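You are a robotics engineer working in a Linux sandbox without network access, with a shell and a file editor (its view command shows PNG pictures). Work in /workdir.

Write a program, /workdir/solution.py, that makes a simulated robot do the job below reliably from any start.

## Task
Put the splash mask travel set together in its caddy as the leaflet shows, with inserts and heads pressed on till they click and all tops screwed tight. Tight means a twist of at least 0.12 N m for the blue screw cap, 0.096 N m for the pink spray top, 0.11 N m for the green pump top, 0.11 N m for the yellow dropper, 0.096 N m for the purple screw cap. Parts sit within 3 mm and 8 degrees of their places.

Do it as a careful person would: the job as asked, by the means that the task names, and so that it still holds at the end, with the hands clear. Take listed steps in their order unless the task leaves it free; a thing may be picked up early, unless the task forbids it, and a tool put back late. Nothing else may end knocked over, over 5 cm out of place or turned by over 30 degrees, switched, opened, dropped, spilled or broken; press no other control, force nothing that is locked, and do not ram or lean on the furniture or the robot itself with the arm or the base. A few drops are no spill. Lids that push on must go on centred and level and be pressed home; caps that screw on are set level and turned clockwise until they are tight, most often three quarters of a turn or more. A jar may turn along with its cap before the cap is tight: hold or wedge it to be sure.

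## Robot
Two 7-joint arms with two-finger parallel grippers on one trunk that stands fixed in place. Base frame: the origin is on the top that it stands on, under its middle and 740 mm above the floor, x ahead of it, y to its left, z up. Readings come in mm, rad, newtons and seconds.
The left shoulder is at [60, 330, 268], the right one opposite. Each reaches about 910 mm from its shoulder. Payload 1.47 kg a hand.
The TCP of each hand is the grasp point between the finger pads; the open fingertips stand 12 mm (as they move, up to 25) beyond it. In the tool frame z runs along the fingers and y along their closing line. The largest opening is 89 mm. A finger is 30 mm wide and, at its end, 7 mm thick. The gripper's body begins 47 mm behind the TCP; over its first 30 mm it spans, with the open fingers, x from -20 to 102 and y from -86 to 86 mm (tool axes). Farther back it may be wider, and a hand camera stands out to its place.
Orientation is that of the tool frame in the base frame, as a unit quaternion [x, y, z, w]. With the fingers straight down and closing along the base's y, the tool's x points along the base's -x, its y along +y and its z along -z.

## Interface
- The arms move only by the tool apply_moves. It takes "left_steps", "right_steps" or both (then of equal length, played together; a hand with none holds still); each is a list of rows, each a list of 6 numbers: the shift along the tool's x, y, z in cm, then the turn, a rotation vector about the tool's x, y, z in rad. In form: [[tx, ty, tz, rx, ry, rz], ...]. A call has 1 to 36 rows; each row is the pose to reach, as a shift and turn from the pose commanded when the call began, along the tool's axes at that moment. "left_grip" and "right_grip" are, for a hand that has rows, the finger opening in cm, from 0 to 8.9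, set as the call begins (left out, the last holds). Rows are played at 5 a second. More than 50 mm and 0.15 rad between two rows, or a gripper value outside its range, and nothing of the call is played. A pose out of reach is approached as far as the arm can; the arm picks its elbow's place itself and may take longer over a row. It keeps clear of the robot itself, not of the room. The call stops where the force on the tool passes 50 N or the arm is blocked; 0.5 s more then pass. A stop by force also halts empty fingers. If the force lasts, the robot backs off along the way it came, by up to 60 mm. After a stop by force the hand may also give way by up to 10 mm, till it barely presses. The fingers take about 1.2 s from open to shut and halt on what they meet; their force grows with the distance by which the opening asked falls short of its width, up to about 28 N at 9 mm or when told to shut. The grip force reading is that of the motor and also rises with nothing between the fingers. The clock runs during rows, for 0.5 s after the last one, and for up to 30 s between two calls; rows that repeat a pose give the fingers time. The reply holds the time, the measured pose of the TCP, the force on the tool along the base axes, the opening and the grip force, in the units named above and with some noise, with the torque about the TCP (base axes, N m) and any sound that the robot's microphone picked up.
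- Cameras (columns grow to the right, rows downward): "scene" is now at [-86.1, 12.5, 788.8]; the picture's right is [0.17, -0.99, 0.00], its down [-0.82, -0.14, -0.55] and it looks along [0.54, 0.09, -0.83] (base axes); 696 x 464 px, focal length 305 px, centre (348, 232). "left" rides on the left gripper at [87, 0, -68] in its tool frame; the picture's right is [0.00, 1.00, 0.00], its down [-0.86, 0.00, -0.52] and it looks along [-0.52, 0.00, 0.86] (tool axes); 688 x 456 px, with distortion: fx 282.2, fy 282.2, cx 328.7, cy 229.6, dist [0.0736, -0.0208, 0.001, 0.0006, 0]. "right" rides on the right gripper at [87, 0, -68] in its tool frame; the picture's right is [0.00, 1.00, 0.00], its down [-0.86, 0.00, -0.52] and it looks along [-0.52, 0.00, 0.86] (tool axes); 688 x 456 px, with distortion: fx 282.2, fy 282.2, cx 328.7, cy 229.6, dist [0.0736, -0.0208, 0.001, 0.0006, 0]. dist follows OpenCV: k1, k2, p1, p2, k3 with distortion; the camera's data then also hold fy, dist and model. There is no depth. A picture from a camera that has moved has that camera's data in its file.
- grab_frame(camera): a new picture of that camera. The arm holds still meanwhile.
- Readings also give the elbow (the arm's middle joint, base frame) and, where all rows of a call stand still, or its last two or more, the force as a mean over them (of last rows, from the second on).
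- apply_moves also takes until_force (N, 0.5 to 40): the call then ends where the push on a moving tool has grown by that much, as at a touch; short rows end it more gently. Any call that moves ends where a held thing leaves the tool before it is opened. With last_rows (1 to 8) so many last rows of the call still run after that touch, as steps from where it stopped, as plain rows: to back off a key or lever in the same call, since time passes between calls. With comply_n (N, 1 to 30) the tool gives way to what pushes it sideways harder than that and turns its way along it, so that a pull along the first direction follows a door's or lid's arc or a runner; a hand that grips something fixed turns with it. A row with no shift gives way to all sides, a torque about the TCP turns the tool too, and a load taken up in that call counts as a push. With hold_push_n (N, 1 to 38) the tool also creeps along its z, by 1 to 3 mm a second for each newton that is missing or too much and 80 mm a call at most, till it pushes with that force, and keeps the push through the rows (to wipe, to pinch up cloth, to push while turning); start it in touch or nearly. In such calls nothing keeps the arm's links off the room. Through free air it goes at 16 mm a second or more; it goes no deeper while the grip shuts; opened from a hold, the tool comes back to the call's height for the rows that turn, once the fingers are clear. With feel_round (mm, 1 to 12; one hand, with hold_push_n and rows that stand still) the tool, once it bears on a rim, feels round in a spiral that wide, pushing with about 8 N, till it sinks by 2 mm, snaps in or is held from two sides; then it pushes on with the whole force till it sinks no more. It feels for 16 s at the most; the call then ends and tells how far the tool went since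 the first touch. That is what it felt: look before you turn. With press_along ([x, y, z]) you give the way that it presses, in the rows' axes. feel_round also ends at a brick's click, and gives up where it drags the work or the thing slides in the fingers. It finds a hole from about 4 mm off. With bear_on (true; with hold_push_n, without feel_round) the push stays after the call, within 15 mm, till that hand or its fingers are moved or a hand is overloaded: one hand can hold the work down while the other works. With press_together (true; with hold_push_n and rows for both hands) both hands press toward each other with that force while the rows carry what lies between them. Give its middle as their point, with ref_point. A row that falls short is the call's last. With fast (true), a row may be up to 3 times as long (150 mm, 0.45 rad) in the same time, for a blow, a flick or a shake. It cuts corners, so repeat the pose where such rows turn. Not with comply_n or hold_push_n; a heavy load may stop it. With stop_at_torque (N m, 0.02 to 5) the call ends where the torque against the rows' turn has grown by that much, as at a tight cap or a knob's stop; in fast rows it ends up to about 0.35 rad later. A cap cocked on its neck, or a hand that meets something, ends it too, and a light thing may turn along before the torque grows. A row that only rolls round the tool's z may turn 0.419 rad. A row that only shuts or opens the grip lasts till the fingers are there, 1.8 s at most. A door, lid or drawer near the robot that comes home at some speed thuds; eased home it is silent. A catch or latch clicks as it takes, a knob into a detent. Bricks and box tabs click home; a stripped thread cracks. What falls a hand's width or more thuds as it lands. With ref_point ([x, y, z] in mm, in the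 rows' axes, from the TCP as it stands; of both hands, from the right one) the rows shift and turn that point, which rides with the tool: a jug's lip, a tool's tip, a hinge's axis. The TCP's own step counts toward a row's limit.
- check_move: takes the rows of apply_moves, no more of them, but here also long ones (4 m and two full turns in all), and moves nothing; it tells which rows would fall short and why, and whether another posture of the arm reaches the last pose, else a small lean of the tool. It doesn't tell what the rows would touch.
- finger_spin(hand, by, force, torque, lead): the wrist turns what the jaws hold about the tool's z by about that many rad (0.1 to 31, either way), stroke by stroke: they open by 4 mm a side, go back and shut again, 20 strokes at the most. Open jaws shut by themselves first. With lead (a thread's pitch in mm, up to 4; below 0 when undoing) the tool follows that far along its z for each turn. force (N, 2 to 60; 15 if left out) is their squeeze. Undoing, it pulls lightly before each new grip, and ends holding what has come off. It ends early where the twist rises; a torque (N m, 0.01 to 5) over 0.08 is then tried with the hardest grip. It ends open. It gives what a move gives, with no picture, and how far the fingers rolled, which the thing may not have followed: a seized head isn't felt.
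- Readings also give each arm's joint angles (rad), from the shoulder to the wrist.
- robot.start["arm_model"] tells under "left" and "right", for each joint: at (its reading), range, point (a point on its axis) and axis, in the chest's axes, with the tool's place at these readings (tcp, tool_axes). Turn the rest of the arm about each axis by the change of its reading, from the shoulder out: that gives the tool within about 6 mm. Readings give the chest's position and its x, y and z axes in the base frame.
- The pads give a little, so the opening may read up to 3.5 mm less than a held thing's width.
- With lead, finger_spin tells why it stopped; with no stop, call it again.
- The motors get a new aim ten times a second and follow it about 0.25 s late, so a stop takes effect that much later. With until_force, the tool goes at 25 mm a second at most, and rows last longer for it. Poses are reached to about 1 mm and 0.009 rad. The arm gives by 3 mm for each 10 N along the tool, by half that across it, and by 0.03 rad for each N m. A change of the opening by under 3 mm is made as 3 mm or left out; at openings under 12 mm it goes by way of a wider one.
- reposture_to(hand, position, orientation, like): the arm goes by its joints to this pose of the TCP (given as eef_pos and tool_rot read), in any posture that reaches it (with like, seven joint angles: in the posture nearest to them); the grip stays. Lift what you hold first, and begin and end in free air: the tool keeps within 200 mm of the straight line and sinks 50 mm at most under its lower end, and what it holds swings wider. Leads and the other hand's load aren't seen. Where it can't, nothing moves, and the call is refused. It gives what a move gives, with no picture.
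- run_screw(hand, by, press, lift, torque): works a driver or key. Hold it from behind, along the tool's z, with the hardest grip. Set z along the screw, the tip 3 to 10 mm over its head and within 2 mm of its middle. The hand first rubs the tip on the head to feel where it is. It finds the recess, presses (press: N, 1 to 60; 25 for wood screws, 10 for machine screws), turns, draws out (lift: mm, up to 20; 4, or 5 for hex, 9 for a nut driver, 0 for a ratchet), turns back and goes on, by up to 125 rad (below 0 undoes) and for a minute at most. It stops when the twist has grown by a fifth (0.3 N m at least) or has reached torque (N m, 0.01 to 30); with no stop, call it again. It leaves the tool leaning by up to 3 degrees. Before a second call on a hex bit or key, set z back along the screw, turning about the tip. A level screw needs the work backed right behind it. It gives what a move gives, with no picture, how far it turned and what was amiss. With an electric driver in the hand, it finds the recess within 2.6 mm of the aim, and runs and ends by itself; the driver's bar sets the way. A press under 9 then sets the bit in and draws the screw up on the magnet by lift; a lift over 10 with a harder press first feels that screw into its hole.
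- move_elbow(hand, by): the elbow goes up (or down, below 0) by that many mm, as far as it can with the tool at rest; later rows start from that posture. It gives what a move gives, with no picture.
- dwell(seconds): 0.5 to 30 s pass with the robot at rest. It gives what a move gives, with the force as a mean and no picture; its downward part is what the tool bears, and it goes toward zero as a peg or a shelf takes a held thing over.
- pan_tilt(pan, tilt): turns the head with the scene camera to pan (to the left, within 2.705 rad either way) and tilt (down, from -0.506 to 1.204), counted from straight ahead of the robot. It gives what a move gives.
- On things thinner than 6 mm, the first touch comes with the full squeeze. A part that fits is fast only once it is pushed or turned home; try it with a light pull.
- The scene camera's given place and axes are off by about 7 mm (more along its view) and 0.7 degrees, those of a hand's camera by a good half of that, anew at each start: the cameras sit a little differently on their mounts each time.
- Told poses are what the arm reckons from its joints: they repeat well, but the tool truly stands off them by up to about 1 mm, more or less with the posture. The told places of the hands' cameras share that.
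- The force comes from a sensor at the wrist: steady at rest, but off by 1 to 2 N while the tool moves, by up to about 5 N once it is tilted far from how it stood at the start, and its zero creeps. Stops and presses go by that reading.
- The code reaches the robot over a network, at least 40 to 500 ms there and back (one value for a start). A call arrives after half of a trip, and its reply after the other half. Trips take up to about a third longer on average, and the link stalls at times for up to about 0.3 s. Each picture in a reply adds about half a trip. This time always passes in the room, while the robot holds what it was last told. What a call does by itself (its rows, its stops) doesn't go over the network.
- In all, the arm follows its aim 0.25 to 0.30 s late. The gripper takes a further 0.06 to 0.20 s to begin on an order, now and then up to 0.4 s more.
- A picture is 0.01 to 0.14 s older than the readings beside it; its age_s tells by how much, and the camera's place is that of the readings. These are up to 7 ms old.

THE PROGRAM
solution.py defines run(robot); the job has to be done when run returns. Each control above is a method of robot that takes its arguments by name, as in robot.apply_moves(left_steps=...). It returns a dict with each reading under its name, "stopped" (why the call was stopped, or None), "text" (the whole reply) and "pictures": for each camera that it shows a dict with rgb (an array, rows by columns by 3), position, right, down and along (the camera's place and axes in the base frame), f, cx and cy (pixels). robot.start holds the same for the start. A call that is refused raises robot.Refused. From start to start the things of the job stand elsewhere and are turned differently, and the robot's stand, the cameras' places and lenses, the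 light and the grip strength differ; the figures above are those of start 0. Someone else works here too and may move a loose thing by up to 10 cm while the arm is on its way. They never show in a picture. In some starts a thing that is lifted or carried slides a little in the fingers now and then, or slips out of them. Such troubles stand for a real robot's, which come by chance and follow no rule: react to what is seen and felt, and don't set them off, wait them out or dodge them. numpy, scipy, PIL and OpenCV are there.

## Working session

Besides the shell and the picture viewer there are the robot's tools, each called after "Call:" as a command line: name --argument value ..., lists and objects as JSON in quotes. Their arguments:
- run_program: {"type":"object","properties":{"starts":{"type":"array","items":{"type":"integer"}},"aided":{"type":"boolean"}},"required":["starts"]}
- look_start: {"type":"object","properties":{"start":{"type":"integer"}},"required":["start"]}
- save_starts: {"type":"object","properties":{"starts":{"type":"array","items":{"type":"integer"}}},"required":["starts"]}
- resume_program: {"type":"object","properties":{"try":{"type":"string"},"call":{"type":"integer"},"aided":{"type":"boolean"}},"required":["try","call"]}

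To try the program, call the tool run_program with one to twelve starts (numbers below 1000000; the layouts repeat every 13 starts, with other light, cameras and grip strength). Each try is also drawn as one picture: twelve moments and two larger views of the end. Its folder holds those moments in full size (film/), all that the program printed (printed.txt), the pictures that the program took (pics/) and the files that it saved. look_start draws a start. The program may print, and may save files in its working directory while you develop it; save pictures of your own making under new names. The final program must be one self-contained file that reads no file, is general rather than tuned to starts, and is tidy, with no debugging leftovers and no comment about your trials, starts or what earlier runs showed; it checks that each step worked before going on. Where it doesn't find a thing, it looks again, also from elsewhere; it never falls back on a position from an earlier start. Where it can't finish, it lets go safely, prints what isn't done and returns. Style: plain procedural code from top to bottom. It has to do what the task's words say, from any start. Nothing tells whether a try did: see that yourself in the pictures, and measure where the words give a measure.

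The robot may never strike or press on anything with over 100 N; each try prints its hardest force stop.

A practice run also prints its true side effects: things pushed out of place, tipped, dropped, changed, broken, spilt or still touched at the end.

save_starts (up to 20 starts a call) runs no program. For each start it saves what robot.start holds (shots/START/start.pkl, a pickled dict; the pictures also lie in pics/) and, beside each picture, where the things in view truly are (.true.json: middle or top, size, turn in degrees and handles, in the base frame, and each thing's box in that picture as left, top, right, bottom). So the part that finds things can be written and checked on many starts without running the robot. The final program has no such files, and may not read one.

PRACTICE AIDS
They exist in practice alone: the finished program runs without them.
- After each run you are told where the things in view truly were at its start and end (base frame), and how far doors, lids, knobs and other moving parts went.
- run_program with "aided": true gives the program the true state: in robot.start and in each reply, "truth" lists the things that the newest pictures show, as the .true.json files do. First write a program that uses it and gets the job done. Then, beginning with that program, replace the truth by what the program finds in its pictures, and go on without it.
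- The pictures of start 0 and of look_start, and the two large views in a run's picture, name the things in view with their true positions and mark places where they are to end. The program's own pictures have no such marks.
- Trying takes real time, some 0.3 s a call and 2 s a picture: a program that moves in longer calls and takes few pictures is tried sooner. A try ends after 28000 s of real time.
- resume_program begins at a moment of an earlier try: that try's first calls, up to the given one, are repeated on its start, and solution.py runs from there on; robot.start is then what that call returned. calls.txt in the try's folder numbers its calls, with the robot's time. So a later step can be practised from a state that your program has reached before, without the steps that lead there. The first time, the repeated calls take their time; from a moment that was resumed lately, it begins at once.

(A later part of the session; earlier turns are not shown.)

```bash
cd /workdir; cat src/b_vision.py
```

```text
# ---------------------------------------------------------------- pictures

# Per hand: the camera's shift and turn on its mount, the tool's lean, and the colour of white.
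MOUNT = {'left': np.zeros(8), 'right': np.zeros(8)}
WHITE = {'left': np.ones(3), 'right': np.ones(3)}


def turn(vector):
    return Rotation.from_rotvec(vector, degrees=True)


def fingertip(opening):
    """How far the fingertips stand beyond the TCP."""
    return np.sqrt(55.0 ** 2 - (opening / 2 - 9) ** 2) - 29.9


def make_view(picture, hand, tcp, tool, opening):
    return dict(hand=hand, rgb=picture['rgb'].astype(np.float32), tcp=tcp, tool=tool, opening=opening,
                eye=np.array(picture['position'], float), maps={},
                axes=np.array([picture['right'], picture['down'], picture['along']], float),
                focal=np.array([picture['f'], picture['fy']]), dist=picture['dist'],
                centre=np.array([picture['cx'], picture['cy']]))


def project(view, points):
    """Pixel places of points given in the base frame."""
    mount = MOUNT[view['hand']]
    points = view['tcp'] + (points - view['tcp']) @ turn([mount[6], mount[7], 0]).as_matrix()
    seen = ((points - view['eye']) @ view['axes'].T - mount[:3]) @ turn(mount[3:6]).as_matrix()
    depth = np.maximum(seen[..., 2], 1.0)
    x, y = seen[..., 0] / depth, seen[..., 1] / depth
    k1, k2, p1, p2, k3 = view['dist']
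    r2 = np.minimum(x * x + y * y, 3.0)
    gain = 1 + r2 * (k1 + r2 * (k2 + r2 * k3))
    bent = np.stack([x * gain + 2 * p1 * x * y + p2 * (r2 + 2 * x * x),
                     y * gain + 2 * p2 * x * y + p1 * (r2 + 2 * y * y)], -1)
    return bent * view['focal'] + view['centre']


def sample(image, pixels):
    """Values of an image at a 2-D array of pixel places; NaN outside it."""
    pixels = np.clip(pixels, -9, 9999).astype(np.float32)
    return cv2.remap(image, pixels[..., 0], pixels[..., 1], cv2.INTER_LINEAR,
                     borderMode=cv2.BORDER_CONSTANT, borderValue=(np.nan,) * 3)


def finger_mask(view):
    """The pixels that the gripper's own fingers may hide."""
    mask = np.zeros(view['rgb'].shape[:2], np.uint8)
    gap, tip = view['opening'] / 2, fingertip(view['opening'])
    for side in (-1, 1):
        pad = [(gap - 0.5, tip + 1), (gap + 11, tip + 1), (gap - 0.5, tip - 70), (gap + 24, tip - 45)]
        linkage = [(gap + 8, tip - 42), (gap + 26, tip - 42), (gap, -50), (80, -50)]
        for piece in (pad, linkage):
            corners = [(x, side * y, z) for x in (-16, 16) for y, z in piece]
            pixels = project(view, view['tcp'] + view['tool'].apply(corners))
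            cv2.fillConvexPoly(mask, cv2.convexHull(pixels.astype(np.int32)), 1)
    return mask > 0


def likeness(view, colour):
    """Per pixel, from 0 to 1, how much it looks like that colour; NaN behind the fingers."""
    if colour not in view['maps']:
        rgb = cv2.GaussianBlur(view['rgb'], (0, 0), 0.6) / WHITE[view['hand']].astype(np.float32)
        hue, saturation, value = cv2.split(cv2.cvtColor(rgb, cv2.COLOR_RGB2HSV))
        if colour in COLOURS:
            middle, half, soft, least = COLOURS[colour]
            hue += 25 * (saturation - 0.42)  # widens the gap between yellow and the rack's wood
            image = np.clip(0.5 + (half - np.abs((hue - middle + 180) % 360 - 180)) / soft, 0, 1)
            image *= np.clip(0.5 + (saturation - least) / 0.12, 0, 1) * np.clip(value / 15 - 1, 0, 1)
        else:
            image = value / np.percentile(value, 98)
            if colour == 'white':
                image = np.clip(2 * image - 0.8, 0, 1) * np.clip(2.5 - saturation / 0.1, 0, 1)
            elif colour == 'dark':
                image = np.clip(3 * (1 - value / (cv2.blur(value, (61, 61)) + 1)), 0, 1)
        image[finger_mask(view)] = np.nan
        view['maps'][colour] = image.astype(np.float32)
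    return view['maps'][colour]


def find_edges(view, pixels, normals, reach, colour):
    """Along each normal, how far off the colour changes most from the inner to the outer one, and how much."""
    steps = np.arange(-reach - 1.5, reach + 1.6, 0.5)
    along = pixels[:, None] + normals[:, None] * steps[:, None]
    across = normals[:, None, ::-1] * [1, -1]
    profile = sum(sample(view['rgb'], along + across * side) for side in (-1, 0, 1)) / 3
    change = np.nan_to_num(profile[:, :-2] - profile[:, 2:])
    overall = np.ones((1, 1, 3)) if colour == 'white' else change.sum(1, keepdims=True)
    overall /= np.linalg.norm(overall, axis=2, keepdims=True) + 1e-9
    fall = np.linalg.norm(change, axis=2) if colour == 'steel' else (change * overall).sum(2)
    near = fall[:, 2:-2].argmax(1)[:, None] + np.arange(5)
    weights = np.maximum(np.take_along_axis(fall, near, 1), 0) ** 2 + 1e-9
    clear = np.isfinite(sample(likeness(view, 'steel'), along)).all(1)
    return (weights * steps[1:-1][near]).sum(1) / weights.sum(1), np.where(clear, fall.max(1), np.nan)


def steep(view, points):
    """Whether the camera looks down on those points steeply enough to tell much about them."""
    ray = view['eye'] - points
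    return np.hypot(ray[..., 0], ray[..., 1]) < 1.3 * ray[..., 2]


def floor_grid(xs, ys, z):
    return np.stack([*np.meshgrid(xs, ys, indexing='ij'), np.full((len(xs), len(ys)), z)], -1)


# ---------------------------------------------------------------- finding the caddy

TABLE_X, TABLE_Y = (200.0, 720.0), (-560.0, 560.0)


def on_caddy(caddy, places, z):
    """Base-frame points of places (complex numbers) on a caddy at (x, y, yaw)."""
    flat = caddy[0] + 1j * caddy[1] + np.asarray(places) * np.exp(1j * np.radians(caddy[2]))
    return np.stack([flat.real, flat.imag, np.full(flat.shape, z)], -1)


def find_caddy(views):
    """Match the caddy's top, with its pockets, to the views laid flat. Gives (x, y, yaw) and a score."""
    xs, ys = np.arange(*TABLE_X, 3.0), np.arange(*TABLE_Y, 3.0)
    layers = np.array([sample(likeness(view, 'steel'), project(view, floor_grid(xs, ys, CADDY_TOP)))
                       for view in views])
    flat = (np.nansum(layers, 0) + 0.05) / (np.isfinite(layers).sum(0) + 0.1)
    span = np.arange(-45, 46) * 3.0
    best = (None, -1.0)
    for yaw in range(0, 360, 3):
        place = (span[:, None] + 1j * span) * np.exp(-1j * np.radians(yaw))
        beyond = np.maximum(np.abs(place.real) - CADDY_HALF[0], np.abs(place.imag) - CADDY_HALF[1])
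        top = beyond < 0
        for x, y in POCKETS.values():
            top &= np.maximum(np.abs(place.real - x), np.abs(place.imag - y)) > POCKET_HALF + 1
        scores = cv2.matchTemplate(flat.astype(np.float32), top.astype(np.float32), cv2.TM_CCOEFF_NORMED,
                                   mask=(beyond < 12).astype(np.float32))
        scores = np.nan_to_num(scores, nan=0, posinf=0, neginf=0)
        i, j = np.unravel_index(scores.argmax(), scores.shape)
        if scores[i, j] > best[1]:
            best = (np.array([xs[i + 45], ys[j + 45], yaw]), scores[i, j])
    return best


def fit_caddy(views, caddy, calibrate):
    """Fit the caddy's outline to one hand's views; with calibrate, also that hand's camera mount.

    Gives the caddy's (x, y, yaw) and the share of the edge points in view that fit.
    """
    hand = views[0]['hand']
    rim, outward = rounded_box(*CADDY_HALF, CADDY_CORNER)
    spread = np.r_[50, 50, 2, 0.3, [10, 10, 10, 2, 2, 2, 1, 1] if calibrate else []]
    first = np.r_[caddy, 0.0, MOUNT[hand] if calibrate else []]

    def outline(state, grow=0.0):
        if calibrate:
            MOUNT[hand] = state[4:]
        return on_caddy(state, rim + outward * (state[3] + grow), CADDY_TOP)

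    def misfit(state):
        points = outline(state)
        return np.concatenate([((project(view, points[use]) - found) * normals).sum(1)
                               for view, use, found, normals in edges] + [(state - first) / spread])

    state = first
    for reach in (18, 10, 5, 3, 2) if calibrate else (4, 2):
        points, edges, in_view = outline(state), [], 0
        for view in views:
            pixels = project(view, points)
            normals = (np.roll(pixels, -1, 0) - np.roll(pixels, 1, 0))[:, ::-1] * [1, -1]
            normals *= np.sign(((project(view, outline(state, 1.0)) - pixels) * normals).sum(1))[:, None]
            normals /= np.linalg.norm(normals, axis=1)[:, None] + 1e-9
            offsets, fall = find_edges(view, pixels, normals, reach, 'white')
            wall_hidden = ((view['eye'] - points) * (outline(state, 1.0) - points)).sum(1) < 0
            use = wall_hidden & (fall > 10)
            in_view += (wall_hidden & np.isfinite(fall)).sum()
            edges.append((view, use, (pixels + normals * offsets[:, None])[use], normals[use]))
        state = least_squares(misfit, state, loss='cauchy', f_scale=reach / 8).x
    return state[:3], (np.abs(misfit(state)[:-len(state)]) < 0.6).sum() / max(in_view, 60)


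def measure_white(views, caddy):
    """Take the camera's colour cast from the caddy's white top."""
    places = on_caddy(caddy, np.arange(-48, 49, 6)[:, None] + 1j * np.array([-44, 18, 78]), CADDY_TOP)
    white = np.nanmedian(np.concatenate([sample(view['rgb'], project(view, places)) for view in views]), (0, 1))
    WHITE[views[0]['hand']] = white / white.mean()


# ---------------------------------------------------------------- finding the parts

def silhouette(view, part, place, attitude):
    """Points on the visible outline of a part's coloured pieces, and their outward pixel normals."""
    hulls = []
    for piece in part['body'] + part['other']:
        corners = place + attitude.apply(piece)
        pixels = project(view, corners)
        order = cv2.convexHull(pixels.astype(np.float32), returnPoints=False)[:, 0]
        order = np.r_[order, order[0]]
        sides = np.diff(pixels[order], axis=0)
        lengths = np.linalg.norm(sides, axis=1) + 1e-9
        hulls.append((corners[order], pixels[order[:-1]], sides[:, ::-1] * [1, -1] / lengths[:, None], lengths))
    points, normals = [], []
    for index, (corners, _, outward, lengths) in enumerate(hulls[:len(part['body'])]):
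        ends = np.r_[0, np.cumsum(lengths)]
        marks = np.linspace(0, ends[-1], int(np.clip(ends[-1] / 2.5, 24, 90)), endpoint=False)
        spots = np.stack([np.interp(marks, ends, column) for column in corners.T], -1)
        pixels, free = project(view, spots), np.ones(len(marks), bool)
        for other, (_, starts, other_outward, _) in enumerate(hulls):
            if other != index:
                free &= ((pixels[:, None] - starts) * other_outward).sum(2).max(1) > 1.5
        points.append(spots[free])
        normals.append(outward[np.searchsorted(ends, marks, 'right') - 1][free])
    return np.concatenate(points), np.concatenate(normals)


def match(views, part, place, attitude, shifts):
    """How well the part's outline suits the views at each shift from that place: from 0 to 1."""
    total, count = np.zeros(len(shifts)), np.zeros(len(shifts))
    for view in views:
        points, normals = silhouette(view, part, place, attitude)
        if len(points) and steep(view, place):
            image, pixels = likeness(view, part['colour']), project(view, points + shifts[:, None])
            if part['colour'] == 'steel':
                across, along = (np.abs(sample(image, pixels - way) - sample(image, pixels + way))
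                                 for way in (normals, normals[:, ::-1] * [1, -1]))
                contrast = (across - along) / (across + along + 0.03)
            else:
                contrast = sample(image, pixels - 1.5 * normals) - sample(image, pixels + 1.5 * normals)
            total += np.nansum(contrast, 1) / len(points)
            count += np.isfinite(contrast).mean(1)
    return total / np.maximum(count, 0.6 * min(len(views), 2))


def best_match(views, part, place, attitudes, span):
    """The best score, place and attitude within span of a place."""
    steps = np.arange(-span, span + 0.1, 1.5)
    shifts = floor_grid(steps, steps, 0.0).reshape(-1, 3)
    scores = np.array([match(views, part, place, attitude, shifts) for attitude in attitudes])
    which, where = np.unravel_index(scores.argmax(), scores.shape)
    return scores[which, where], place + shifts[where], attitudes[which]


def refine(views, part, place, attitude, spread, axes=Rotation.identity()):
    """Fit the part's outline to the edges in the views.

    spread tells how far it may be expected to shift along and turn about the given axes.
    """
    def posed(state):
        return place + axes.apply(state[:3]), turn(axes.apply(state[3:6])) * attitude

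    def misfit(free):
        at, turned = posed(free * spread)
        return np.concatenate([((project(view, at + turned.apply(spots)) - found) * normals).sum(1) + free[6]
                               for view, spots, found, normals in edges] + [free])

    spread, free = np.r_[spread, 1.0], np.zeros(7)
    for reach in (4, 2, 1.5):
        (at, turned), edges = posed(free * spread), []
        for view in views:
            points, normals = silhouette(view, part, at, turned)
            if len(points):
                pixels, steel = project(view, points), part['colour'] == 'steel'
                offsets, fall = find_edges(view, pixels, normals, reach, part['colour'])
                found = pixels + normals * offsets[:, None]
                inner, outer = sample(likeness(view, part['colour']), np.array([found - 2 * normals, found + 2 * normals]))
                use = (fall > 4) & (steel | (inner - outer > 0.25))
                edges.append((view, turned.inv().apply(points - at)[use], found[use], normals[use]))
        free = least_squares(misfit, free, loss='cauchy', f_scale=reach / 4).x
    return posed(free * spread)


def upright_attitudes(part):
    return [turn([0, 0, yaw]) for yaw in (range(0, 360 // part['turns'], 15) if part['turns'] else [0])]


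def ring_evidence(flat, radius):
    """Per cell of a flat picture, how well its edges follow a circle round that cell."""
    slope_x, slope_y = np.gradient(cv2.GaussianBlur(flat, (0, 0), 0.7))
    slope = np.nan_to_num(slope_x + 1j * slope_y)
    heading = slope ** 2 / (np.abs(slope) ** 2 + 0.02 ** 2)
    span = np.arange(-int(radius) - 3, int(radius) + 4)
    offset = span[:, None] + 1j * span
    ring = np.exp(-(np.abs(offset) - radius) ** 2) * np.exp(2j * np.angle(offset))
    evidence = cv2.filter2D(heading.real, -1, ring.real) + cv2.filter2D(heading.imag, -1, ring.imag)
    return np.where(np.isfinite(flat), evidence / np.abs(ring).sum(), np.nan)


def candidates(views, part, z):
    """Places on the table where the views agree on the part's colour (or, for steel, its rim) at that height."""
    step = 1.5
    grid = floor_grid(np.arange(*TABLE_X, step), np.arange(*TABLE_Y, step), z)
    layers = [np.where(steep(view, grid), sample(likeness(view, part['colour']), project(view, grid)), np.nan)
              for view in views]
    if part['colour'] == 'steel':
        layers = [ring_evidence(layer, part['width'] / 2 / step) for layer in layers]
    agreed = np.nansum(layers, 0) / np.maximum(np.isfinite(layers).sum(0), min(len(views), 2))
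    if part['colour'] != 'steel':
        size = (part['width'] / 4 + 1) / step
        agreed = cv2.GaussianBlur(agreed, (0, 0), size) - cv2.GaussianBlur(agreed, (0, 0), 2.5 * size)
    peaks = (agreed == cv2.dilate(agreed, np.ones((11, 11)))) & (agreed > 0.03)
    return grid[peaks][np.argsort(-agreed[peaks])]


def search(views, part, caddy):
    """The best score, place and attitude of an upright part anywhere outside the caddy."""
    top = part['rest'] + part['body'][0][:, 2].max()
    spots = [spot for spot in candidates(views, part, top - (0 if part['colour'] == 'steel' else 3)) if not over_caddy(caddy, spot)][:8]
    found = [best_match(views, part, np.r_[spot[:2], part['rest']], upright_attitudes(part), 9) for spot in spots]
    return max(found, key=lambda result: result[0], default=(0.0, None, None))


def over_caddy(caddy, point):
    inside = turn([0, 0, -caddy[2]]).apply([point[0] - caddy[0], point[1] - caddy[1], 0])
    return abs(inside[0]) < CADDY_HALF[0] and abs(inside[1]) < CADDY_HALF[1]
```

```bash
cd /workdir; cat src/c_motion.py; cat src/z_dev.py
```

```text
# ---------------------------------------------------------------- moving the arms

SIDE = {'left': 1, 'right': -1}
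SHOULDER_X, SHOULDER_Y, CAMERA_AHEAD = 60.0, 330.0, 87.0
SHOULDER_TURN = 0.8  # rad; with the first joint near 0, the shoulder's housing would meet the leaflet
STILL = [0.0] * 6
LINK = {}  # the robot, its latest readings and what it has heard
AIM = {}   # per hand: the pose last commanded, from which the rows of a move count


def call(control, **arguments):
    reply = getattr(LINK['robot'], control)(**arguments)
    if 'left_eef_pos' in reply:
        LINK['readings'] = reply
        LINK['clicked'] |= 'snap' in reply['text']
    return reply


def read(hand, what):
    return np.array(LINK['readings'][f'{hand}_{what}'], float)


def pose(hand):
    return read(hand, 'eef_pos'), Rotation.from_quat(read(hand, 'tool_rot'))


def look(hand):
    picture = call('grab_frame', camera=hand)['pictures'][hand]
    return make_view(picture, hand, *pose(hand), float(read(hand, 'opening')))


def down(yaw):
    """Fingers straight down; at yaw 0 the camera is on the robot's side, at 180 on the far side."""
    return turn([0, 0, yaw]) * turn([0, 180, 0])


def yaw_of(attitude):
    x, y, _ = attitude.apply([1, 0, 0])
    return np.degrees(np.arctan2(y, x))


def wrap(angle, period=360):
    return (angle + period / 2) % period - period / 2


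def bearing(hand, position):
    """The inward turn of the arm about its shoulder, in rad."""
    return np.arctan2(SHOULDER_Y - SIDE[hand] * position[1], position[0] - SHOULDER_X)


def wrist_angle(hand, position, tool):
    return wrap(bearing(hand, position) + SIDE[hand] * np.radians(yaw_of(tool)), 2 * np.pi)


def posture(hand, position, tool):
    """Joint angles that reach a pose with the shoulder turned away from the leaflet."""
    model = LINK['robot'].start['arm_model'][hand]
    chain = list(zip(model['at'], np.array(model['point']), np.array(model['axis'])))
    shoulder = max(SHOULDER_TURN, bearing(hand, position) + 0.4)

    def misfit(angles):
        tcp, attitude = np.array(model['tcp']), Rotation.from_matrix(np.transpose(model['tool_axes']))
        for angle, (at, point, axis) in zip(angles[::-1], chain[::-1]):
            joint = Rotation.from_rotvec(axis * (angle - at))
            tcp, attitude = point + joint.apply(tcp - point), joint * attitude
        return np.r_[tcp + LINK['readings']['chest position'] - position,
                     200 * (attitude * tool.inv()).as_rotvec(), 20 * (angles[0] - shoulder), angles[1]]

    guess = [shoulder, -0.3, bearing(hand, position) - shoulder, 2.2, 0.0, 1.2, wrist_angle(hand, position, tool)]
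    low, high = np.transpose(model['range'])
    return least_squares(misfit, np.clip(guess, low + 0.2, high - 0.2), bounds=(low + 0.1, high - 0.1), max_nfev=30).x


def play(hand, rows, opening=None, **options):
    """Play rows on one hand and keep track of its commanded pose."""
    if opening is not None:
        options[f'{hand}_grip'] = min(opening, 89.0) / 10
    rows = np.array(rows, float)
    reply = call('apply_moves', **{f'{hand}_steps': rows.tolist()}, **options)
    position, tool = AIM[hand]
    position, tool = position + tool.apply(10 * rows[-1, :3]), tool * Rotation.from_rotvec(rows[-1, 3:])
    if reply['stopped'] or 'hold_push_n' in options:
        position[2] = pose(hand)[0][2]
    AIM[hand] = pose(hand) if 'measured one' in (reply['stopped'] or '') else (position, tool)
    return reply


def set_opening(hand, opening):
    play(hand, [STILL], opening)


def move(hand, position, tool=None, step=40.0, **options):
    """Go to a pose on a straight line."""
    here, now = AIM[hand]
    shift = now.inv().apply(np.asarray(position, float) - here)
    twist = np.zeros(3) if tool is None else (now.inv() * tool).as_rotvec()
    count = int(np.clip(np.ceil(max(np.linalg.norm(shift) / step, np.linalg.norm(twist) / 0.13)), 1, 36))
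    return play(hand, np.outer(np.arange(1, count + 1) / count, np.r_[shift / 10, twist]), **options)


def rise(hand, height):
    here, _ = AIM[hand]
    if here[2] < height - 1:
        move(hand, [here[0], here[1], height])


def travel(hand, position, tool):
    """Go to a pose through free air."""
    position = np.array(position, float)
    rise(hand, min(position[2], 240.0))
    try:
        reply = call('reposture_to', hand=hand, position=position.tolist(), orientation=tool.as_quat().tolist(),
                     like=posture(hand, position, tool).tolist())
        AIM[hand] = pose(hand) if reply['stopped'] else (position, tool)
    except LINK['robot'].Refused:
        move(hand, position, tool)


def park(hand):
    spot = np.array([400.0, SIDE[hand] * 400.0, 280.0])
    if np.linalg.norm(AIM[hand][0] - spot) > 10:
        travel(hand, spot, down(180))


def unload(hand):
    """Take back the give of the arm, so that it does not spring forward once the fingers open."""
    push = read(hand, 'force')[2]
    if push > 3:
        play(hand, [[0, 0, -0.05 * push, 0, 0, 0]])
# ================================================================ development only
import time as _time, traceback as _tb
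np.set_printoptions(precision=2, suppress=True, linewidth=200)
_L = open('log.txt', 'w'); _S = dict(n=0, T={}, held=None, off=None, hand=None, ev=[])
_NAMES = {'green bottle':'green travel bottle','pink bottle':'pink travel bottle','blue bottle':'blue travel bottle','purple bottle':'purple travel bottle','yellow bottle':'yellow travel bottle',
 'yellow wiper':'yellow dropper wiper','blue reducer':'blue flow reducer','pink hood':'pink spray hood','spatula':'cream spatula','funnel':'small funnel'}
def _log(*a): print(*a, file=_L, flush=True)
def _ev(*a): _log('EV', *a)
def _see(r):
    last = LINK['readings']
    for t in r.get('truth', []):
        n = t['name']; c = np.array(t['centre']); o = _S['T'].get(n)
        if n == _S['held']:
            h = _S['hand']; R = Rotation.from_quat(last[h+'_tool_rot']); off = R.inv().apply(c-np.array(last[h+'_eef_pos']))
            if _S['off'] is None: _log('   held', n, off, 'tilt', t['tilt'], 'yaw', t['yaw'])
            if _S['off'] is not None and (np.linalg.norm((off-_S['off'][0])*[.6,.6,1]) > 3.2 or abs(t['tilt']-_S['off'][1]) > 5):
                _ev('SLID', _S['n'], last['time'], n, _S['off'], '->', off, 'tilt', t['tilt'], 'at', c, 'op', last[h+'_opening']); _S['off'] = None
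            if _S['off'] is None: _S['off'] = (off, t['tilt'])
        elif o is not None and (np.linalg.norm(c-o['centre']) > 4.5 or abs(t['tilt']-o['tilt']) > 3):
            _ev('MOVED', _S['n'], last['time'], n, o['centre'], '->', c, 'yaw', t['yaw'], 'tilt', t['tilt'], 'L', last['left_eef_pos'], 'R', last['right_eef_pos'])
        _S['T'][n] = t
_call = call
def call(control, **a):
    try: r = _call(control, **a)
    except Exception as e: _ev('REFUSED', control, a, e); raise
    _S['n'] += 1
    if 'left_eef_pos' in r:
        h = a.get('hand') or ('left' if 'left_steps' in a else 'right')
        opt = {k: v for k, v in a.items() if k not in ('left_steps', 'right_steps', 'hand', 'like', 'orientation', 'position')}
        ex = [l[-75:] for l in r['text'].split('\n') if not l.startswith(('time','left_','right_','chest','head','truth')) and 'joints allow' not in l and 'stops so far' not in l]
        R = Rotation.from_quat(r[h+'_tool_rot'])
        _log(_S['n'], r['time'], control[:4], h[0], r[h+'_eef_pos'], 'yaw%.1f' % (yaw_of(R)-180), 'F', r[h+'_force'], 'Tz', r[h+'_torque'][2], 'op', r[h+'_opening'], 'j1 %.2f' % r[h+'_joint angles'][0], opt or '', ex or '')
        if control == 'reposture_to': _log('      J', h, r[h+'_joint angles'])
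        if a.get(h+'_grip') == 0 and _S.get('cur'): _S.update(held=_NAMES.get(_S['cur'], _S['cur']), hand=h)
    else: _log(_S['n'], 'PIC', a)
    _see(r)
    if 'left_eef_pos' in r and (a.get(h+'_grip', 0) > 0 or 'left the tool' in r['text']): _S.update(held=None, off=None)
    return r
def _wrap(fn, show):
    f = globals()[fn]
    def g(*a, **k):
        t = _time.process_time(); r = f(*a, **k); _log('  >', fn, show(a, r), 'cpu%.1f' % (_time.process_time()-t)); return r
    globals()[fn] = g
def _tr(): 
    t = _S['T'].get(_NAMES.get(_S.get('cur'), _S.get('cur'))); return (t['centre'], t['yaw'], t['tilt']) if t else ''
_rv = lambda R: None if R is None else R.as_rotvec(degrees=True)
_wrap('find_caddy', lambda a, r: r)
_wrap('fit_caddy', lambda a, r: (r, MOUNT[a[0][0]['hand']]))
_wrap('search', lambda a, r: (a[1]['colour'], a[1]['width'], round(r[0], 2), r[1], _rv(r[2])))
_wrap('refine', lambda a, r: (r[0], _rv(r[1]), 'true', _tr()))
_wrap('choose_yaws', lambda a, r: np.array(r))
_wrap('lower', lambda a, r: r)
_wrap('descend', lambda a, r: round(r, 1))
_wrap('nozzle_turn', lambda a, r: round(r, 1))
_wrap('pick', lambda a, r: (a[1], r))
_wrap('fit_part', lambda a, r: (a[1], r))
_pl = play
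def play(hand, *a, **k):
    r = _pl(hand, *a, **k); e = pose(hand)[0]-AIM[hand][0]
    if np.abs(e).max() > 0.9: _log('      off aim', e)
    return r
_bm = best_match
def best_match(views, *a):
    r = _bm(views, *a)
    if len(views) == 1: _log('  > match', round(r[0], 2), r[1], _rv(r[2]))
    return r
_dp = do_part
def do_part(name):
    _S['cur'] = name; _log('=====', name); return _dp(name)
_run = run
def run(robot):
    LINK['readings'] = robot.start; _see(robot.start)
    try: _run(robot)
    except Exception: _log(_tb.format_exc()); print(_tb.format_exc()[-600:])
```

```bash
cd /workdir; cat src/d_job.py
```

```text
# ---------------------------------------------------------------- what is where

CADDY = {}     # per hand: the caddy's (x, y, yaw) as that arm reckons it
WHERE = {}     # per part: its place and attitude as last known
FIXTURES = []  # points on the upper edges of the caddy and the rack
FOUND, STILL_THERE = 0.33, 0.24  # the least scores at which a part counts as seen: anywhere, or where it was


def survey(reach):
    """Pictures of the whole work area from both hands, that far ahead of the robot."""
    views = []
    for hand in SIDE:
        for y in (110.0, 270.0, 400.0):
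            travel(hand, [reach, SIDE[hand] * y, 280.0], down(180))
            views.append(look(hand))
        park(hand)
    return views


def calibrate(hand, caddy, views):
    """Circle the caddy with one hand, to learn its camera's mount and the caddy's exact place."""
    views = [view for view in views if view['hand'] == hand and steep(view, np.r_[caddy[:2], CADDY_TOP])]
    for height in (180.0, 210.0):
        for yaw, back in ((180, 20), (270, 70), (90, 0), (SIDE[hand] * 10, 45)):
            tool = down(yaw)
            travel(hand, np.r_[caddy[:2], height] - tool.apply([back, 0, 0]), tool)
            views.append(look(hand))
        MOUNT[hand] = np.zeros(8)
        CADDY[hand], agreement = fit_caddy(views, caddy, True)
        if agreement > 0.75:
            measure_white(views, CADDY[hand])
            break
    park(hand)
    return agreement > 0.75


def find_everything():
    """Find the caddy and the parts. Tells whether the caddy was found."""
    views = []
    for hand in SIDE:
        set_opening(hand, 89)
        park(hand)
    for reach in (440.0, 540.0, 360.0):
        views += survey(reach)
        caddy, score = find_caddy(views)
        if score > 0.55 and all(calibrate(hand, caddy, views) for hand in SIDE):
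            break
    else:
        return False
    caddy = CADDY['left']
    FIXTURES.append(on_caddy(caddy, rounded_box(*CADDY_HALF, CADDY_CORNER)[0], CADDY_TOP))
    for view in views:
        view['maps'].clear()
    for name, part in PARTS.items():
        score, place, attitude = search(views, part, caddy)
        if score > FOUND:
            WHERE[name] = place, attitude
            if part['rest'] > MAT_TOP:
                FIXTURES.append(on_caddy([*place[:2], caddy[2]], rounded_box(31, 31, 3)[0], RACK_TOP))
    return True


def nearer_hand(place):
    return 'left' if place[1] > CADDY['left'][1] else 'right'


def take_over(hand):
    park('right' if hand == 'left' else 'left')


def look_again(name):
    """Search for a part that is not where it was: round that place first, then everywhere."""
    part = PARTS[name]
    if name in WHERE:
        place, _ = WHERE.pop(name)
        hand, views = nearer_hand(place), []
        take_over(hand)
        for shift in ((-90, -70), (-90, 70), (-10, 70), (-10, -70)):
            travel(hand, np.r_[np.maximum(place[:2] + shift, [320, -np.inf]), 230.0], down(180))
            views.append(look(hand))
        score, place, attitude = search(views, part, CADDY[hand])
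        if score > FOUND:
            WHERE[name] = place, attitude
            return
    for hand in SIDE:
        park(hand)
    score, place, attitude = search(survey(400.0) + survey(520.0), part, CADDY['left'])
    if score > FOUND:
        WHERE[name] = place, attitude


def obstacles(name):
    """Surface points of everything but that part."""
    pieces = [place + attitude.apply(piece) for other, (place, attitude) in WHERE.items() if other != name
              for piece in PARTS[other]['body'] + PARTS[other]['other']]
    return np.vstack(pieces + FIXTURES)


def clearance(points, tips, tool, opening):
    """The sideways room round the gripper, coming down until its fingertips are at tips."""
    x, y, z = tool.inv().apply(points - tips).T
    gap = opening / 2
    # Boxes, each reaching upward: lowest height above the fingertips, least x, most x, most |y|.
    boxes = ((-1, -15, 15, gap + 10), (34, -17, 17, gap + 20), (44, -19, 19, gap + 34),
             (66, -38, 38, 62), (66, 0, 102, 45))
    return min(np.hypot(np.maximum(np.maximum(back - x, x - front), 0),
                        np.maximum(np.abs(y) - side, 0))[-z > low].min(initial=99.0)
               for low, back, front, side in boxes)


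# ---------------------------------------------------------------- picking a part up

def tcp_over(part):
    """How far the TCP is above the origin of a part that it holds."""
    return np.array([0.0, 0.0, part['grip'] + fingertip(part['width'])])


def goal_of(hand, part):
    return on_caddy(CADDY[hand], complex(*part['spot']), float(part['seat']))


def choose_yaws(hand, name):
    """The hand's yaw for taking the part and for fitting it: with room to spare, and little turning."""
    part, (place, attitude) = PARTS[name], WHERE[name]
    goal, points, now = goal_of(hand, part), obstacles(name), yaw_of(AIM[hand][1]) + 180
    if part['turns']:
        grips = np.arange(0, 360, 90 if part['turns'] == 4 else 180)
        pairs = [(yaw_of(attitude) + grip, CADDY[hand][2] + grip + spin)
                 for grip in grips for spin in np.arange(0, 360, 360 // part['turns'])]
    else:
        pairs = [(take, fit) for take in range(0, 360, 30) for fit in range(0, 360, 90)]

    def worth(origin, yaw, opening):
        room = clearance(points, origin + [0, 0, part['grip']], down(yaw), opening)
        strain = max(abs(wrist_angle(hand, origin, down(yaw))) - 2.3, 0)
        return min(room, 10) - abs(wrap(yaw - 180)) / 200 - abs(wrap(yaw - now)) / 500 - 30 * strain

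    keep = 0.06 if part['turns'] == 4 else 0.0
    return max(pairs, key=lambda pair: worth(place, pair[0], part['width'] + 14)
               + worth(goal, pair[1], part['width'] + 8) - keep * abs(wrap(pair[0] - pair[1])))


def locate(views, part, place, attitudes, span):
    """The part's exact place and attitude, if the last view shows it within span of that place; else None."""
    score, place, attitude = best_match(views[-1:], part, place, attitudes, span)
    if score < STILL_THERE:
        return None
    return refine(views, part, place, attitude, [5, 5, 0, 0, 0, 10 if part.get('turns') != 0 else 0])


def top_of(part):
    return max(piece[:, 2].max() for piece in part['body'] + part['other'])


def safe_height(name=None):
    """A TCP height at which the hand, with that part in it, clears everything."""
    below = tcp_over(PARTS[name])[2] + PARTS[name]['hang'] if name else 25.0
    return obstacles(name)[:, 2].max() + 18 + below


def holding(hand, part):
    return abs(read(hand, 'opening') - part['width']) < 3


def pick(hand, name):
    """Look at the part from above and from close by, take it and lift it. Gives the yaw for fitting it, or None."""
    part, (place, attitude) = PARTS[name], WHERE[name]
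    tool = down(choose_yaws(hand, name)[0])
    travel(hand, np.r_[place[:2], safe_height()] - tool.apply([CAMERA_AHEAD, 0, 0]), tool)
    if read(hand, 'opening') < part['width'] + 30:
        set_opening(hand, part['width'] + 36)
    views = [look(hand)]
    found = locate(views, part, place, [attitude] + (upright_attitudes(part) if part['turns'] else []), 18)
    if not found:
        look_again(name)
        return None
    place, attitude = WHERE[name] = found
    take, fit = choose_yaws(hand, name)
    clear = part['rest'] + top_of(part) + 28
    travel(hand, np.r_[place[:2], safe_height()], down(take))
    move(hand, np.r_[place[:2], clear + 5], opening=part['width'] + 14)
    views.append(look(hand))
    if name == 'spatula':
        found = locate(views, RACK_SLOT, place, [attitude], 7.5)
    else:
        found = locate(views, part, place, [attitude], 1.5)
    if not found:
        return None
    place, attitude = WHERE[name] = found
    target = place + tcp_over(part)
    move(hand, np.r_[place[:2], clear], down(take + (wrap(yaw_of(attitude) - take, 90) if part['turns'] else 0)))
    if descend(hand, target) > 2:
        return None
    set_opening(hand, 0)
    if not holding(hand, part):
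        set_opening(hand, part['width'] + 14)
        return None
    rise(hand, safe_height(name))
    return fit if holding(hand, part) else None


# ---------------------------------------------------------------- fitting a part

# Sideways steps with which to feel for a mouth, as complex numbers.
NUDGES = [radius * np.exp(2j * np.pi * (step + radius) / count)
          for radius, count in ((1.2, 5), (2.4, 9)) for step in range(count)]
# Per way of fitting: how far above its seat a part first bears, and how much higher still it counts as in.
PROUD, SLACK = {'stand': 0, 'press': 2, 'screw': 4}, {'stand': 10, 'press': 3.3, 'screw': 5}


def descend(hand, position):
    """Go straight down until something is touched twice over. Gives the height that is left."""
    for _ in range(2):
        if not move(hand, position, step=5, until_force=8)['stopped']:
            break
    return pose(hand)[0][2] - position[2]


def lower(hand, part, place, mouth):
    """Bring the held part down until its origin is at place, feeling round where it is caught on the way.

    Tells whether it got there.
    """
    target = place + tcp_over(part)
    move(hand, target + [0, 0, mouth + part['hang'] + 7 - place[2]])
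    left, nudges, middle = descend(hand, target - [0, 0, 3]) - 3, list(NUDGES), target
    while left > SLACK[part['how']] and nudges and holding(hand, part):
        nudge = nudges.pop(0)
        target = middle + [nudge.real, nudge.imag, 0]
        rise(hand, target[2] + left + 2.5)
        move(hand, target + [0, 0, left + 2.5])
        before, left = left, descend(hand, target - [0, 0, 3]) - 3
        if left < before - 4:
            nudges, middle = list(NUDGES), target
    return left <= SLACK[part['how']] and holding(hand, part)


def press_home(hand):
    for push in (15, 22, 29, 36):
        if not LINK['clicked']:
            play(hand, [STILL] * 5, hold_push_n=push)
    return LINK['clicked']


def screw_tight(hand, part):
    """Turn the top clockwise, stroke by stroke, until it holds well over the twist asked for."""
    turned, stroke, near, preload = 0.0, 0.0, 0, 1.5
    idle, (axis, tool) = read(hand, 'torque')[2], AIM[hand]
    while turned < 17 and holding(hand, part):
        if stroke > 5.1:
            height = pose(hand)[0][2]
            move(hand, np.r_[AIM[hand][0][:2], height])
            set_opening(hand, part['width'] + 8)
            play(hand, [[0, 0, 0, 0, 0, -stroke * (i + 1) / 14] for i in range(14)])
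            move(hand, np.r_[axis[:2], height], tool)
            set_opening(hand, 0)
            stroke = 0.0
        before = pose(hand)[1]
        if near:
            reply = play(hand, [[0, 0, 0.002, 0, 0, 0.05]] * 2)
        else:
            count = int(min(13, np.ceil((5.2 - stroke) / 0.2), max(1, (8.7 - turned) // 0.2) if turned < 8.5 else 13))
            angles = np.arange(1, count + 1) * (0.2 if turned < 8.5 else 0.1)
            rows = [[0, 0, (preload + angle * 2.7 / 6.28) / 10, 0, 0, angle] for angle in angles]
            reply, preload = play(hand, rows, stop_at_torque=0.08), 0.0
        done = (before.inv() * pose(hand)[1]).as_rotvec()[2]
        turned, stroke = turned + done, stroke + done
        twist = read(hand, 'torque')[2] - idle
        if near and twist > 1.45 * part['tight']:
            return turned > 5
        near = 5 if reply['stopped'] and not near else (near if twist > 0.05 else max(near - 1, 0))
    return False


def nozzle_turn(hand, part, yaw):
    """How far the held pump head has rolled between the fingers, about the vertical."""
    view = look(hand)
    attitude = turn([0, 0, yaw])
    _, seen = refine([view], dict(part, body=[NOZZLE]), view['tcp'] - tcp_over(part), attitude, [0, 0, 2, 0, 0, 10])
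    return wrap(yaw_of(seen) - yaw)


def let_go(hand, part):
    unload(hand)
    set_opening(hand, part['width'] + 8)
    rise(hand, safe_height())


def fit_part(hand, name, yaw):
    """Carry the held part to its place, fit it and let go. Tells whether it is fitted."""
    part, taken = PARTS[name], AIM[hand][1]
    goal = goal_of(hand, part)
    if part['how'] == 'screw':
        yaw = 180 + SIDE[hand] * np.degrees(SIDE[hand] * 2.6 - bearing(hand, goal))
    elif name == 'white pump head':
        yaw -= nozzle_turn(hand, part, yaw_of(WHERE[name][1]))
    travel(hand, np.r_[goal[:2], safe_height(name)], down(yaw))
    if not holding(hand, part):
        return False
    fit_caddy([look(hand)], CADDY[hand], False)
    LINK['clicked'] = False
    proud = 6 if name == 'pink hood' else PROUD[part['how']]
    if not lower(hand, part, goal + [0, 0, proud], part['mouth']):
        rise(hand, safe_height(name))
        if holding(hand, part):
            place = WHERE[name][0]
            travel(hand, np.r_[place[:2], safe_height(name)], taken)
            lower(hand, part, place, RACK_TOP if part['rest'] > MAT_TOP else MAT_TOP)
            let_go(hand, part)
        return False
    fitted = part['how'] == 'stand' or (press_home(hand) if part['how'] == 'press' else screw_tight(hand, part))
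    let_go(hand, part)
    if fitted:
        WHERE[name] = goal, turn([0, 0, CADDY[hand][2]])
        if part['how'] == 'stand' or name == 'white pump head':
            locate([look(hand)], part, goal, [WHERE[name][1]], 3)
    return fitted


def do_part(name):
    for _ in range(6):
        if name not in WHERE:
            look_again(name)
        if name not in WHERE:
            return False
        hand = nearer_hand(WHERE[name][0])
        take_over(hand)
        yaw = pick(hand, name)
        if yaw is not None and fit_part(hand, name, yaw):
            return True
    return False


def run(robot):
    LINK.update(robot=robot, readings=robot.start, clicked=False)
    AIM.update({hand: pose(hand) for hand in SIDE})
    to_do = list(PARTS)
    if find_everything():
        while to_do and do_part(to_do[0]):
            to_do.pop(0)
    for hand in SIDE:
        park(hand)
    print('Not done: ' + ', '.join(to_do) if to_do else 'The travel set is put together.')
```

View /workdir/start0/pics/000_scene.png

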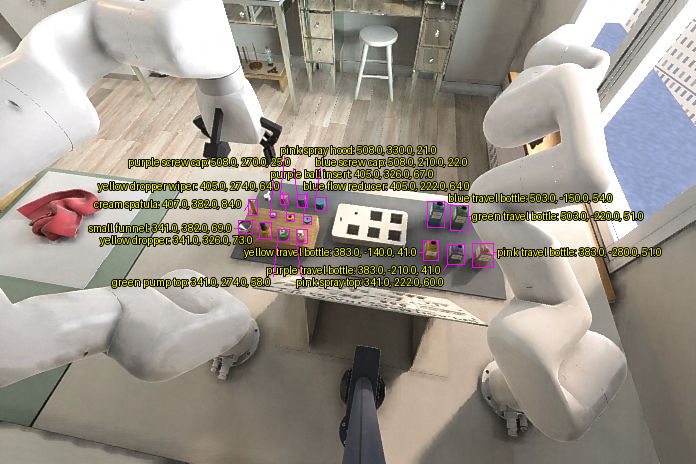

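```bash
cd /workdir; ls runs runs/013_start13 runs/013_start13/film dev; cat dev/ev.py dev/t6.py dev/t1.py dev/x_drop.py dev/mont.py; nproc; free -g
```

```text
dev:
a.png
a0.png
a1.png
b.png
ba.py
base.py
c1.py
cal.pkl
cam.py
e1.py
e2.py
e3.py
e4.py
e5.py
e6.py
e7.py
ev.py
mont.py
ortho.py
scenes0.png
scenes12.png
scenes4.png
scenes8.png
t1.py
t10.py
t2.py
t3.py
t4.py
t5.py
t6.py
t7.py
t8.py
t9.py
v1.py
x.npy
x_drop.py

runs:
002_start1
003_start0
004_start0
005_start0
006_start0
007_start0
008_start0
009_start0
010_start1
010_start2
010_start3
010_start4
010_start5
010_start7
011_start1
011_start2
011_start4
012_start4
013_start13
013_start14
013_start15
013_start16
013_start17
013_start18
013_start19
013_start20
014_start21
014_start22
014_start23
014_start24
014_start25
014_start27

runs/013_start13:
calls.txt
film
film.png
log.txt
pics
printed.txt
solution.py

runs/013_start13/film:
00_0s.png
01_24s.png
02_65s.png
03_91s.png
04_115s.png
05_146s.png
06_205s.png
07_255s.png
08_319s.png
09_394s.png
10_546s.png
11_630s.png
import sys,re,glob
for d in sorted(glob.glob(f'/workdir/runs/{sys.argv[1]}_start*')):
    L=open(d+'/log.txt').read().split('\n'); print('##',d.split('/')[-1], 'minj1',min(float(m[1]) for l in L if (m:=re.search(r'j1 (\S+)',l))))
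    cur=None; n={}; last=''
    for i,l in enumerate(L):
        if l.startswith('====='): cur=l[6:]
        if '> descend' in l: n[cur]=n.get(cur,0)+1
        if re.match(r'\d+ [\d.]+ ',l): last=l
        if l.startswith('EV'):
            if 'SLID' in l and 'hold_push' in last: continue
            print('  ',cur,'|',re.sub(r'array|\s+(?=\s)|\.0\b','',l)[3:150])
        elif re.search(r'leant|left the tool|blocked|thud|crack|Traceback|lower False|, None\)|False\)',l) and 'search' not in l: print('  ',cur,'|',l[:50],l[50:][-110:])
    print('   descends',{k:v for k,v in n.items() if v!=2})
from t1 import *
import re
def runinfo(run):
    L=open(f'/workdir/runs/{run}/log.txt').read().split('\n'); F=sorted(glob.glob(f'/workdir/runs/{run}/pics/*.png')); F=[f for f in F if '000_' not in f]
    pics=[];cur=None;op={'l':88.8,'r':88.8};cal={};k=0
    for l in L:
        if l.startswith('====='): cur=l[6:]
        m=re.match(r'\d+ [\d.]+ \w+ (\w) .* op ([\d.]+)',l)
        if m: op[m[1]]=float(m[2])
        m=re.match(r"(\d+) PIC .*'(left|right)'",l)
        if m: pics.append(dict(n=int(m[1]),h=m[2],op=op[m[2][0]],name=cur,f=F[k])); k+=1
    for h in MOUNT:
        MOUNT[h]=np.zeros(8); V=[loadview(p['f']) for p in pics if p['name'] is None and p['h']==h]
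        c0=[443,-60 if int(run.split('start')[1])%13 in (1,7,9) else 40,0]
        V=[v for v in V if steep(v,np.r_[c0[:2],40])]
        cal[h],_=fit_caddy(V,np.array(c0,float),True); measure_white(V,cal[h])
    return pics,cal
if __name__=='__main__':
  for run in sys.argv[1:]:
    pics,cal=runinfo(run); print(run,cal); ims=[]
    for p in pics:
        if p['name'] and abs(p['op']-PARTS[p['name']]['width'])<2:
            v=loadview(p['f'],p['op']); part=PARTS[p['name']]; h=p['h']
            c,q=fit_caddy([v],cal[h],False)
            tcp_over=part['grip']+fingertip(part['width']); place=v['tcp']+v['tool'].apply([0,0,tcp_over])
            att=v['tool']*turn([0,180,0])*turn([0,0,180])
            a,t=refine([v],part,place,att,[3,3,0,0,0,5 if part['turns'] else 0],v['tool'])
            a2,t2=refine([v],part,place,att,[3,3,5,0,0,0],v['tool'])
            ims.append(draw(v,part,a,t,sc=2,pad=8))
            B=part['colour']+' bottle'; s=''
            if B in PARTS and part['how']!='stand':
                b0=on_caddy(cal[h],complex(*part['spot']),16.); b,ba=refine([v],PARTS[B],b0,turn([0,0,0]),[2,2,0,0,0,3]); s=(b-b0)[:2]
            print('%-18s'%p['name'],'caddy',c-cal[h],'%.2f'%q,'inhand',v['tool'].inv().apply(a-place)[:2],'free z',v['tool'].inv().apply(a2-place),'bottle',s)
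    sheet(ims)
import sys,glob,pickle,time
exec(open('/workdir/src/a_head.py').read()); exec(open('/workdir/src/b_vision.py').read())
from cam import load
DEV={}
np.set_printoptions(precision=2,suppress=True,linewidth=170)
def loadview(f,opening=88.8):
    c=load(f); h='left' if 'left' in f.split('/')[-1] else 'right'; A=np.array([c['right'],c['down'],c['along']])
    M=np.array([[0,1,0],[-.8572,0,-.515],[-.515,0,.8572]]); tool=Rotation.from_matrix(A.T@M)
    return make_view(c,h,c['position']-tool.apply([87,0,-68]),tool,opening)
def files(run,h): return sorted(glob.glob(f'/workdir/runs/{run}/pics/*_{h}.png'))
def draw(v,part,place,att,sc=3,pad=25):
    P,N=silhouette(v,part,place,att); uv=project(v,P); lo=np.maximum(uv.min(0)-pad,0).astype(int); hi=(uv.max(0)+pad).astype(int)
    im=v['rgb'].copy(); im[finger_mask(v)]*=[1,.6,.6]
    im=cv2.resize(im[lo[1]:hi[1],lo[0]:hi[0]].astype(np.uint8),None,fx=sc,fy=sc,interpolation=cv2.INTER_CUBIC)
    for p in (uv-lo+.5)*sc-.5: cv2.circle(im,tuple(np.round(p).astype(int).tolist()),1,(255,0,0),-1)
    return im
def sheet(ims,out='/tmp/m.png',W=1500):
    x=y=h=0; C=np.zeros((3000,W,3),np.uint8)
    for i in ims:
        i=i[:,:W]
        if x+i.shape[1]>W: x=0;y+=h;h=0
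        C[y:y+i.shape[0],x:x+i.shape[1]]=i; x+=i.shape[1]; h=max(h,i.shape[0])
    cv2.imwrite(out,C[:y+h,:,::-1])
TRUE={'green bottle':(503,-220),'pink bottle':(383,-280),'blue bottle':(503,-150),'purple bottle':(383,-210),'yellow bottle':(383,-140),'purple ball insert':(405,326),'yellow wiper':(405,274),'blue reducer':(405,222),
'green pump top':(341,274),'pink spray top':(341,222),'purple screw cap':(508,270),'yellow dropper':(341,326),'blue screw cap':(508,210),'white pump head':(508,390),'pink hood':(508,330),'spatula':(407,382),'funnel':(341,382)}
if __name__=='__main__':
    cal={}
    for s in (1,2,3,4,5,7):
        dy=-100 if s in (1,7) else 0
        for h in MOUNT: MOUNT[h]=np.zeros(8); WHITE[h]=np.ones(3)
        V={h:[loadview(f) for f in files(f'010_start{s}',h)[1:6]] for h in MOUNT}
        t=time.time(); c,sc=find_caddy([V['left'][0],V['right'][0]]); print(s,c,sc,time.time()-t)
        for h in MOUNT:
            t=time.time(); cc,q=fit_caddy(V[h],c,True); measure_white(V[h],cc); print('  ',cc-[443,40+dy,0],q,MOUNT[h],WHITE[h],time.time()-t)
            cal[s,h]=(cc,MOUNT[h],WHITE[h])
    pickle.dump(cal,open('/workdir/dev/cal.pkl','wb'))
import pickle as _pk
_R = {}; _TR = []
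_look = look
def look(hand):
    r = call('grab_frame', camera=hand); _TR.append((_S['n'], hand, float(read(hand, 'opening')), r.get('truth'))); _pk.dump(_TR, open('truth.pkl', 'wb'))
    return make_view(r['pictures'][hand], hand, *pose(hand), float(read(hand, 'opening')))
_fp = fit_part
def fit_part(hand, name, yaw):
    if 'rng' not in _R:
        _R['rng'] = np.random.default_rng(int(abs(CADDY['left'][0])*1e4) % 10000)
    rng = _R['rng']; part = PARTS[name]
    if 'bottle' in name and rng.random() > 0.3: return _fp(hand, name, yaw)
    a = AIM[hand][0].copy(); b = np.r_[goal_of(hand, part)[:2], a[2]]; f = rng.uniform(0, 1); d = (b-a)/np.linalg.norm(b-a)
    p = a + (b-a)*f - d*20
    travel(hand, p, AIM[hand][1]); move(hand, p + d*min(80, np.linalg.norm(b-p)), opening=part['width']+14)
    call('dwell', seconds=2.5); travel(hand, np.r_[p[0]-20, p[1], 300.], down(180)); look(hand)
    t = _S['T'].get(_NAMES.get(name, name)); _log('DROP', name, 'f%.2f' % f, 'at', (p+d*20)[:2].round(), '->', t)
    WHERE.pop(name); return True
_run2 = run
def run(robot):
    _run2(robot)
    for r in (400., 540.): survey(r)
    for n, t in _S['T'].items(): _log('END', n, t['centre'], 'tilt', t['tilt'], 'yaw', t['yaw'])
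import sys
from PIL import Image
out=sys.argv[1]; cols=int(sys.argv[2]); sc=float(sys.argv[3]); fs=sys.argv[4:]
ims=[Image.open(f).convert('RGB') for f in fs]
ims=[i.resize((int(i.width*sc),int(i.height*sc)),Image.LANCZOS) for i in ims]
w=max(i.width for i in ims); h=max(i.height for i in ims)
W=Image.new('RGB',(w*cols,h*((len(ims)+cols-1)//cols)))
for j,i in enumerate(ims): W.paste(i,((j%cols)*w,(j//cols)*h))
W.save(out)
2
               total        used        free      shared  buff/cache   available
Mem:               3           0           3           0           0           3
Swap:              0           0           0
```

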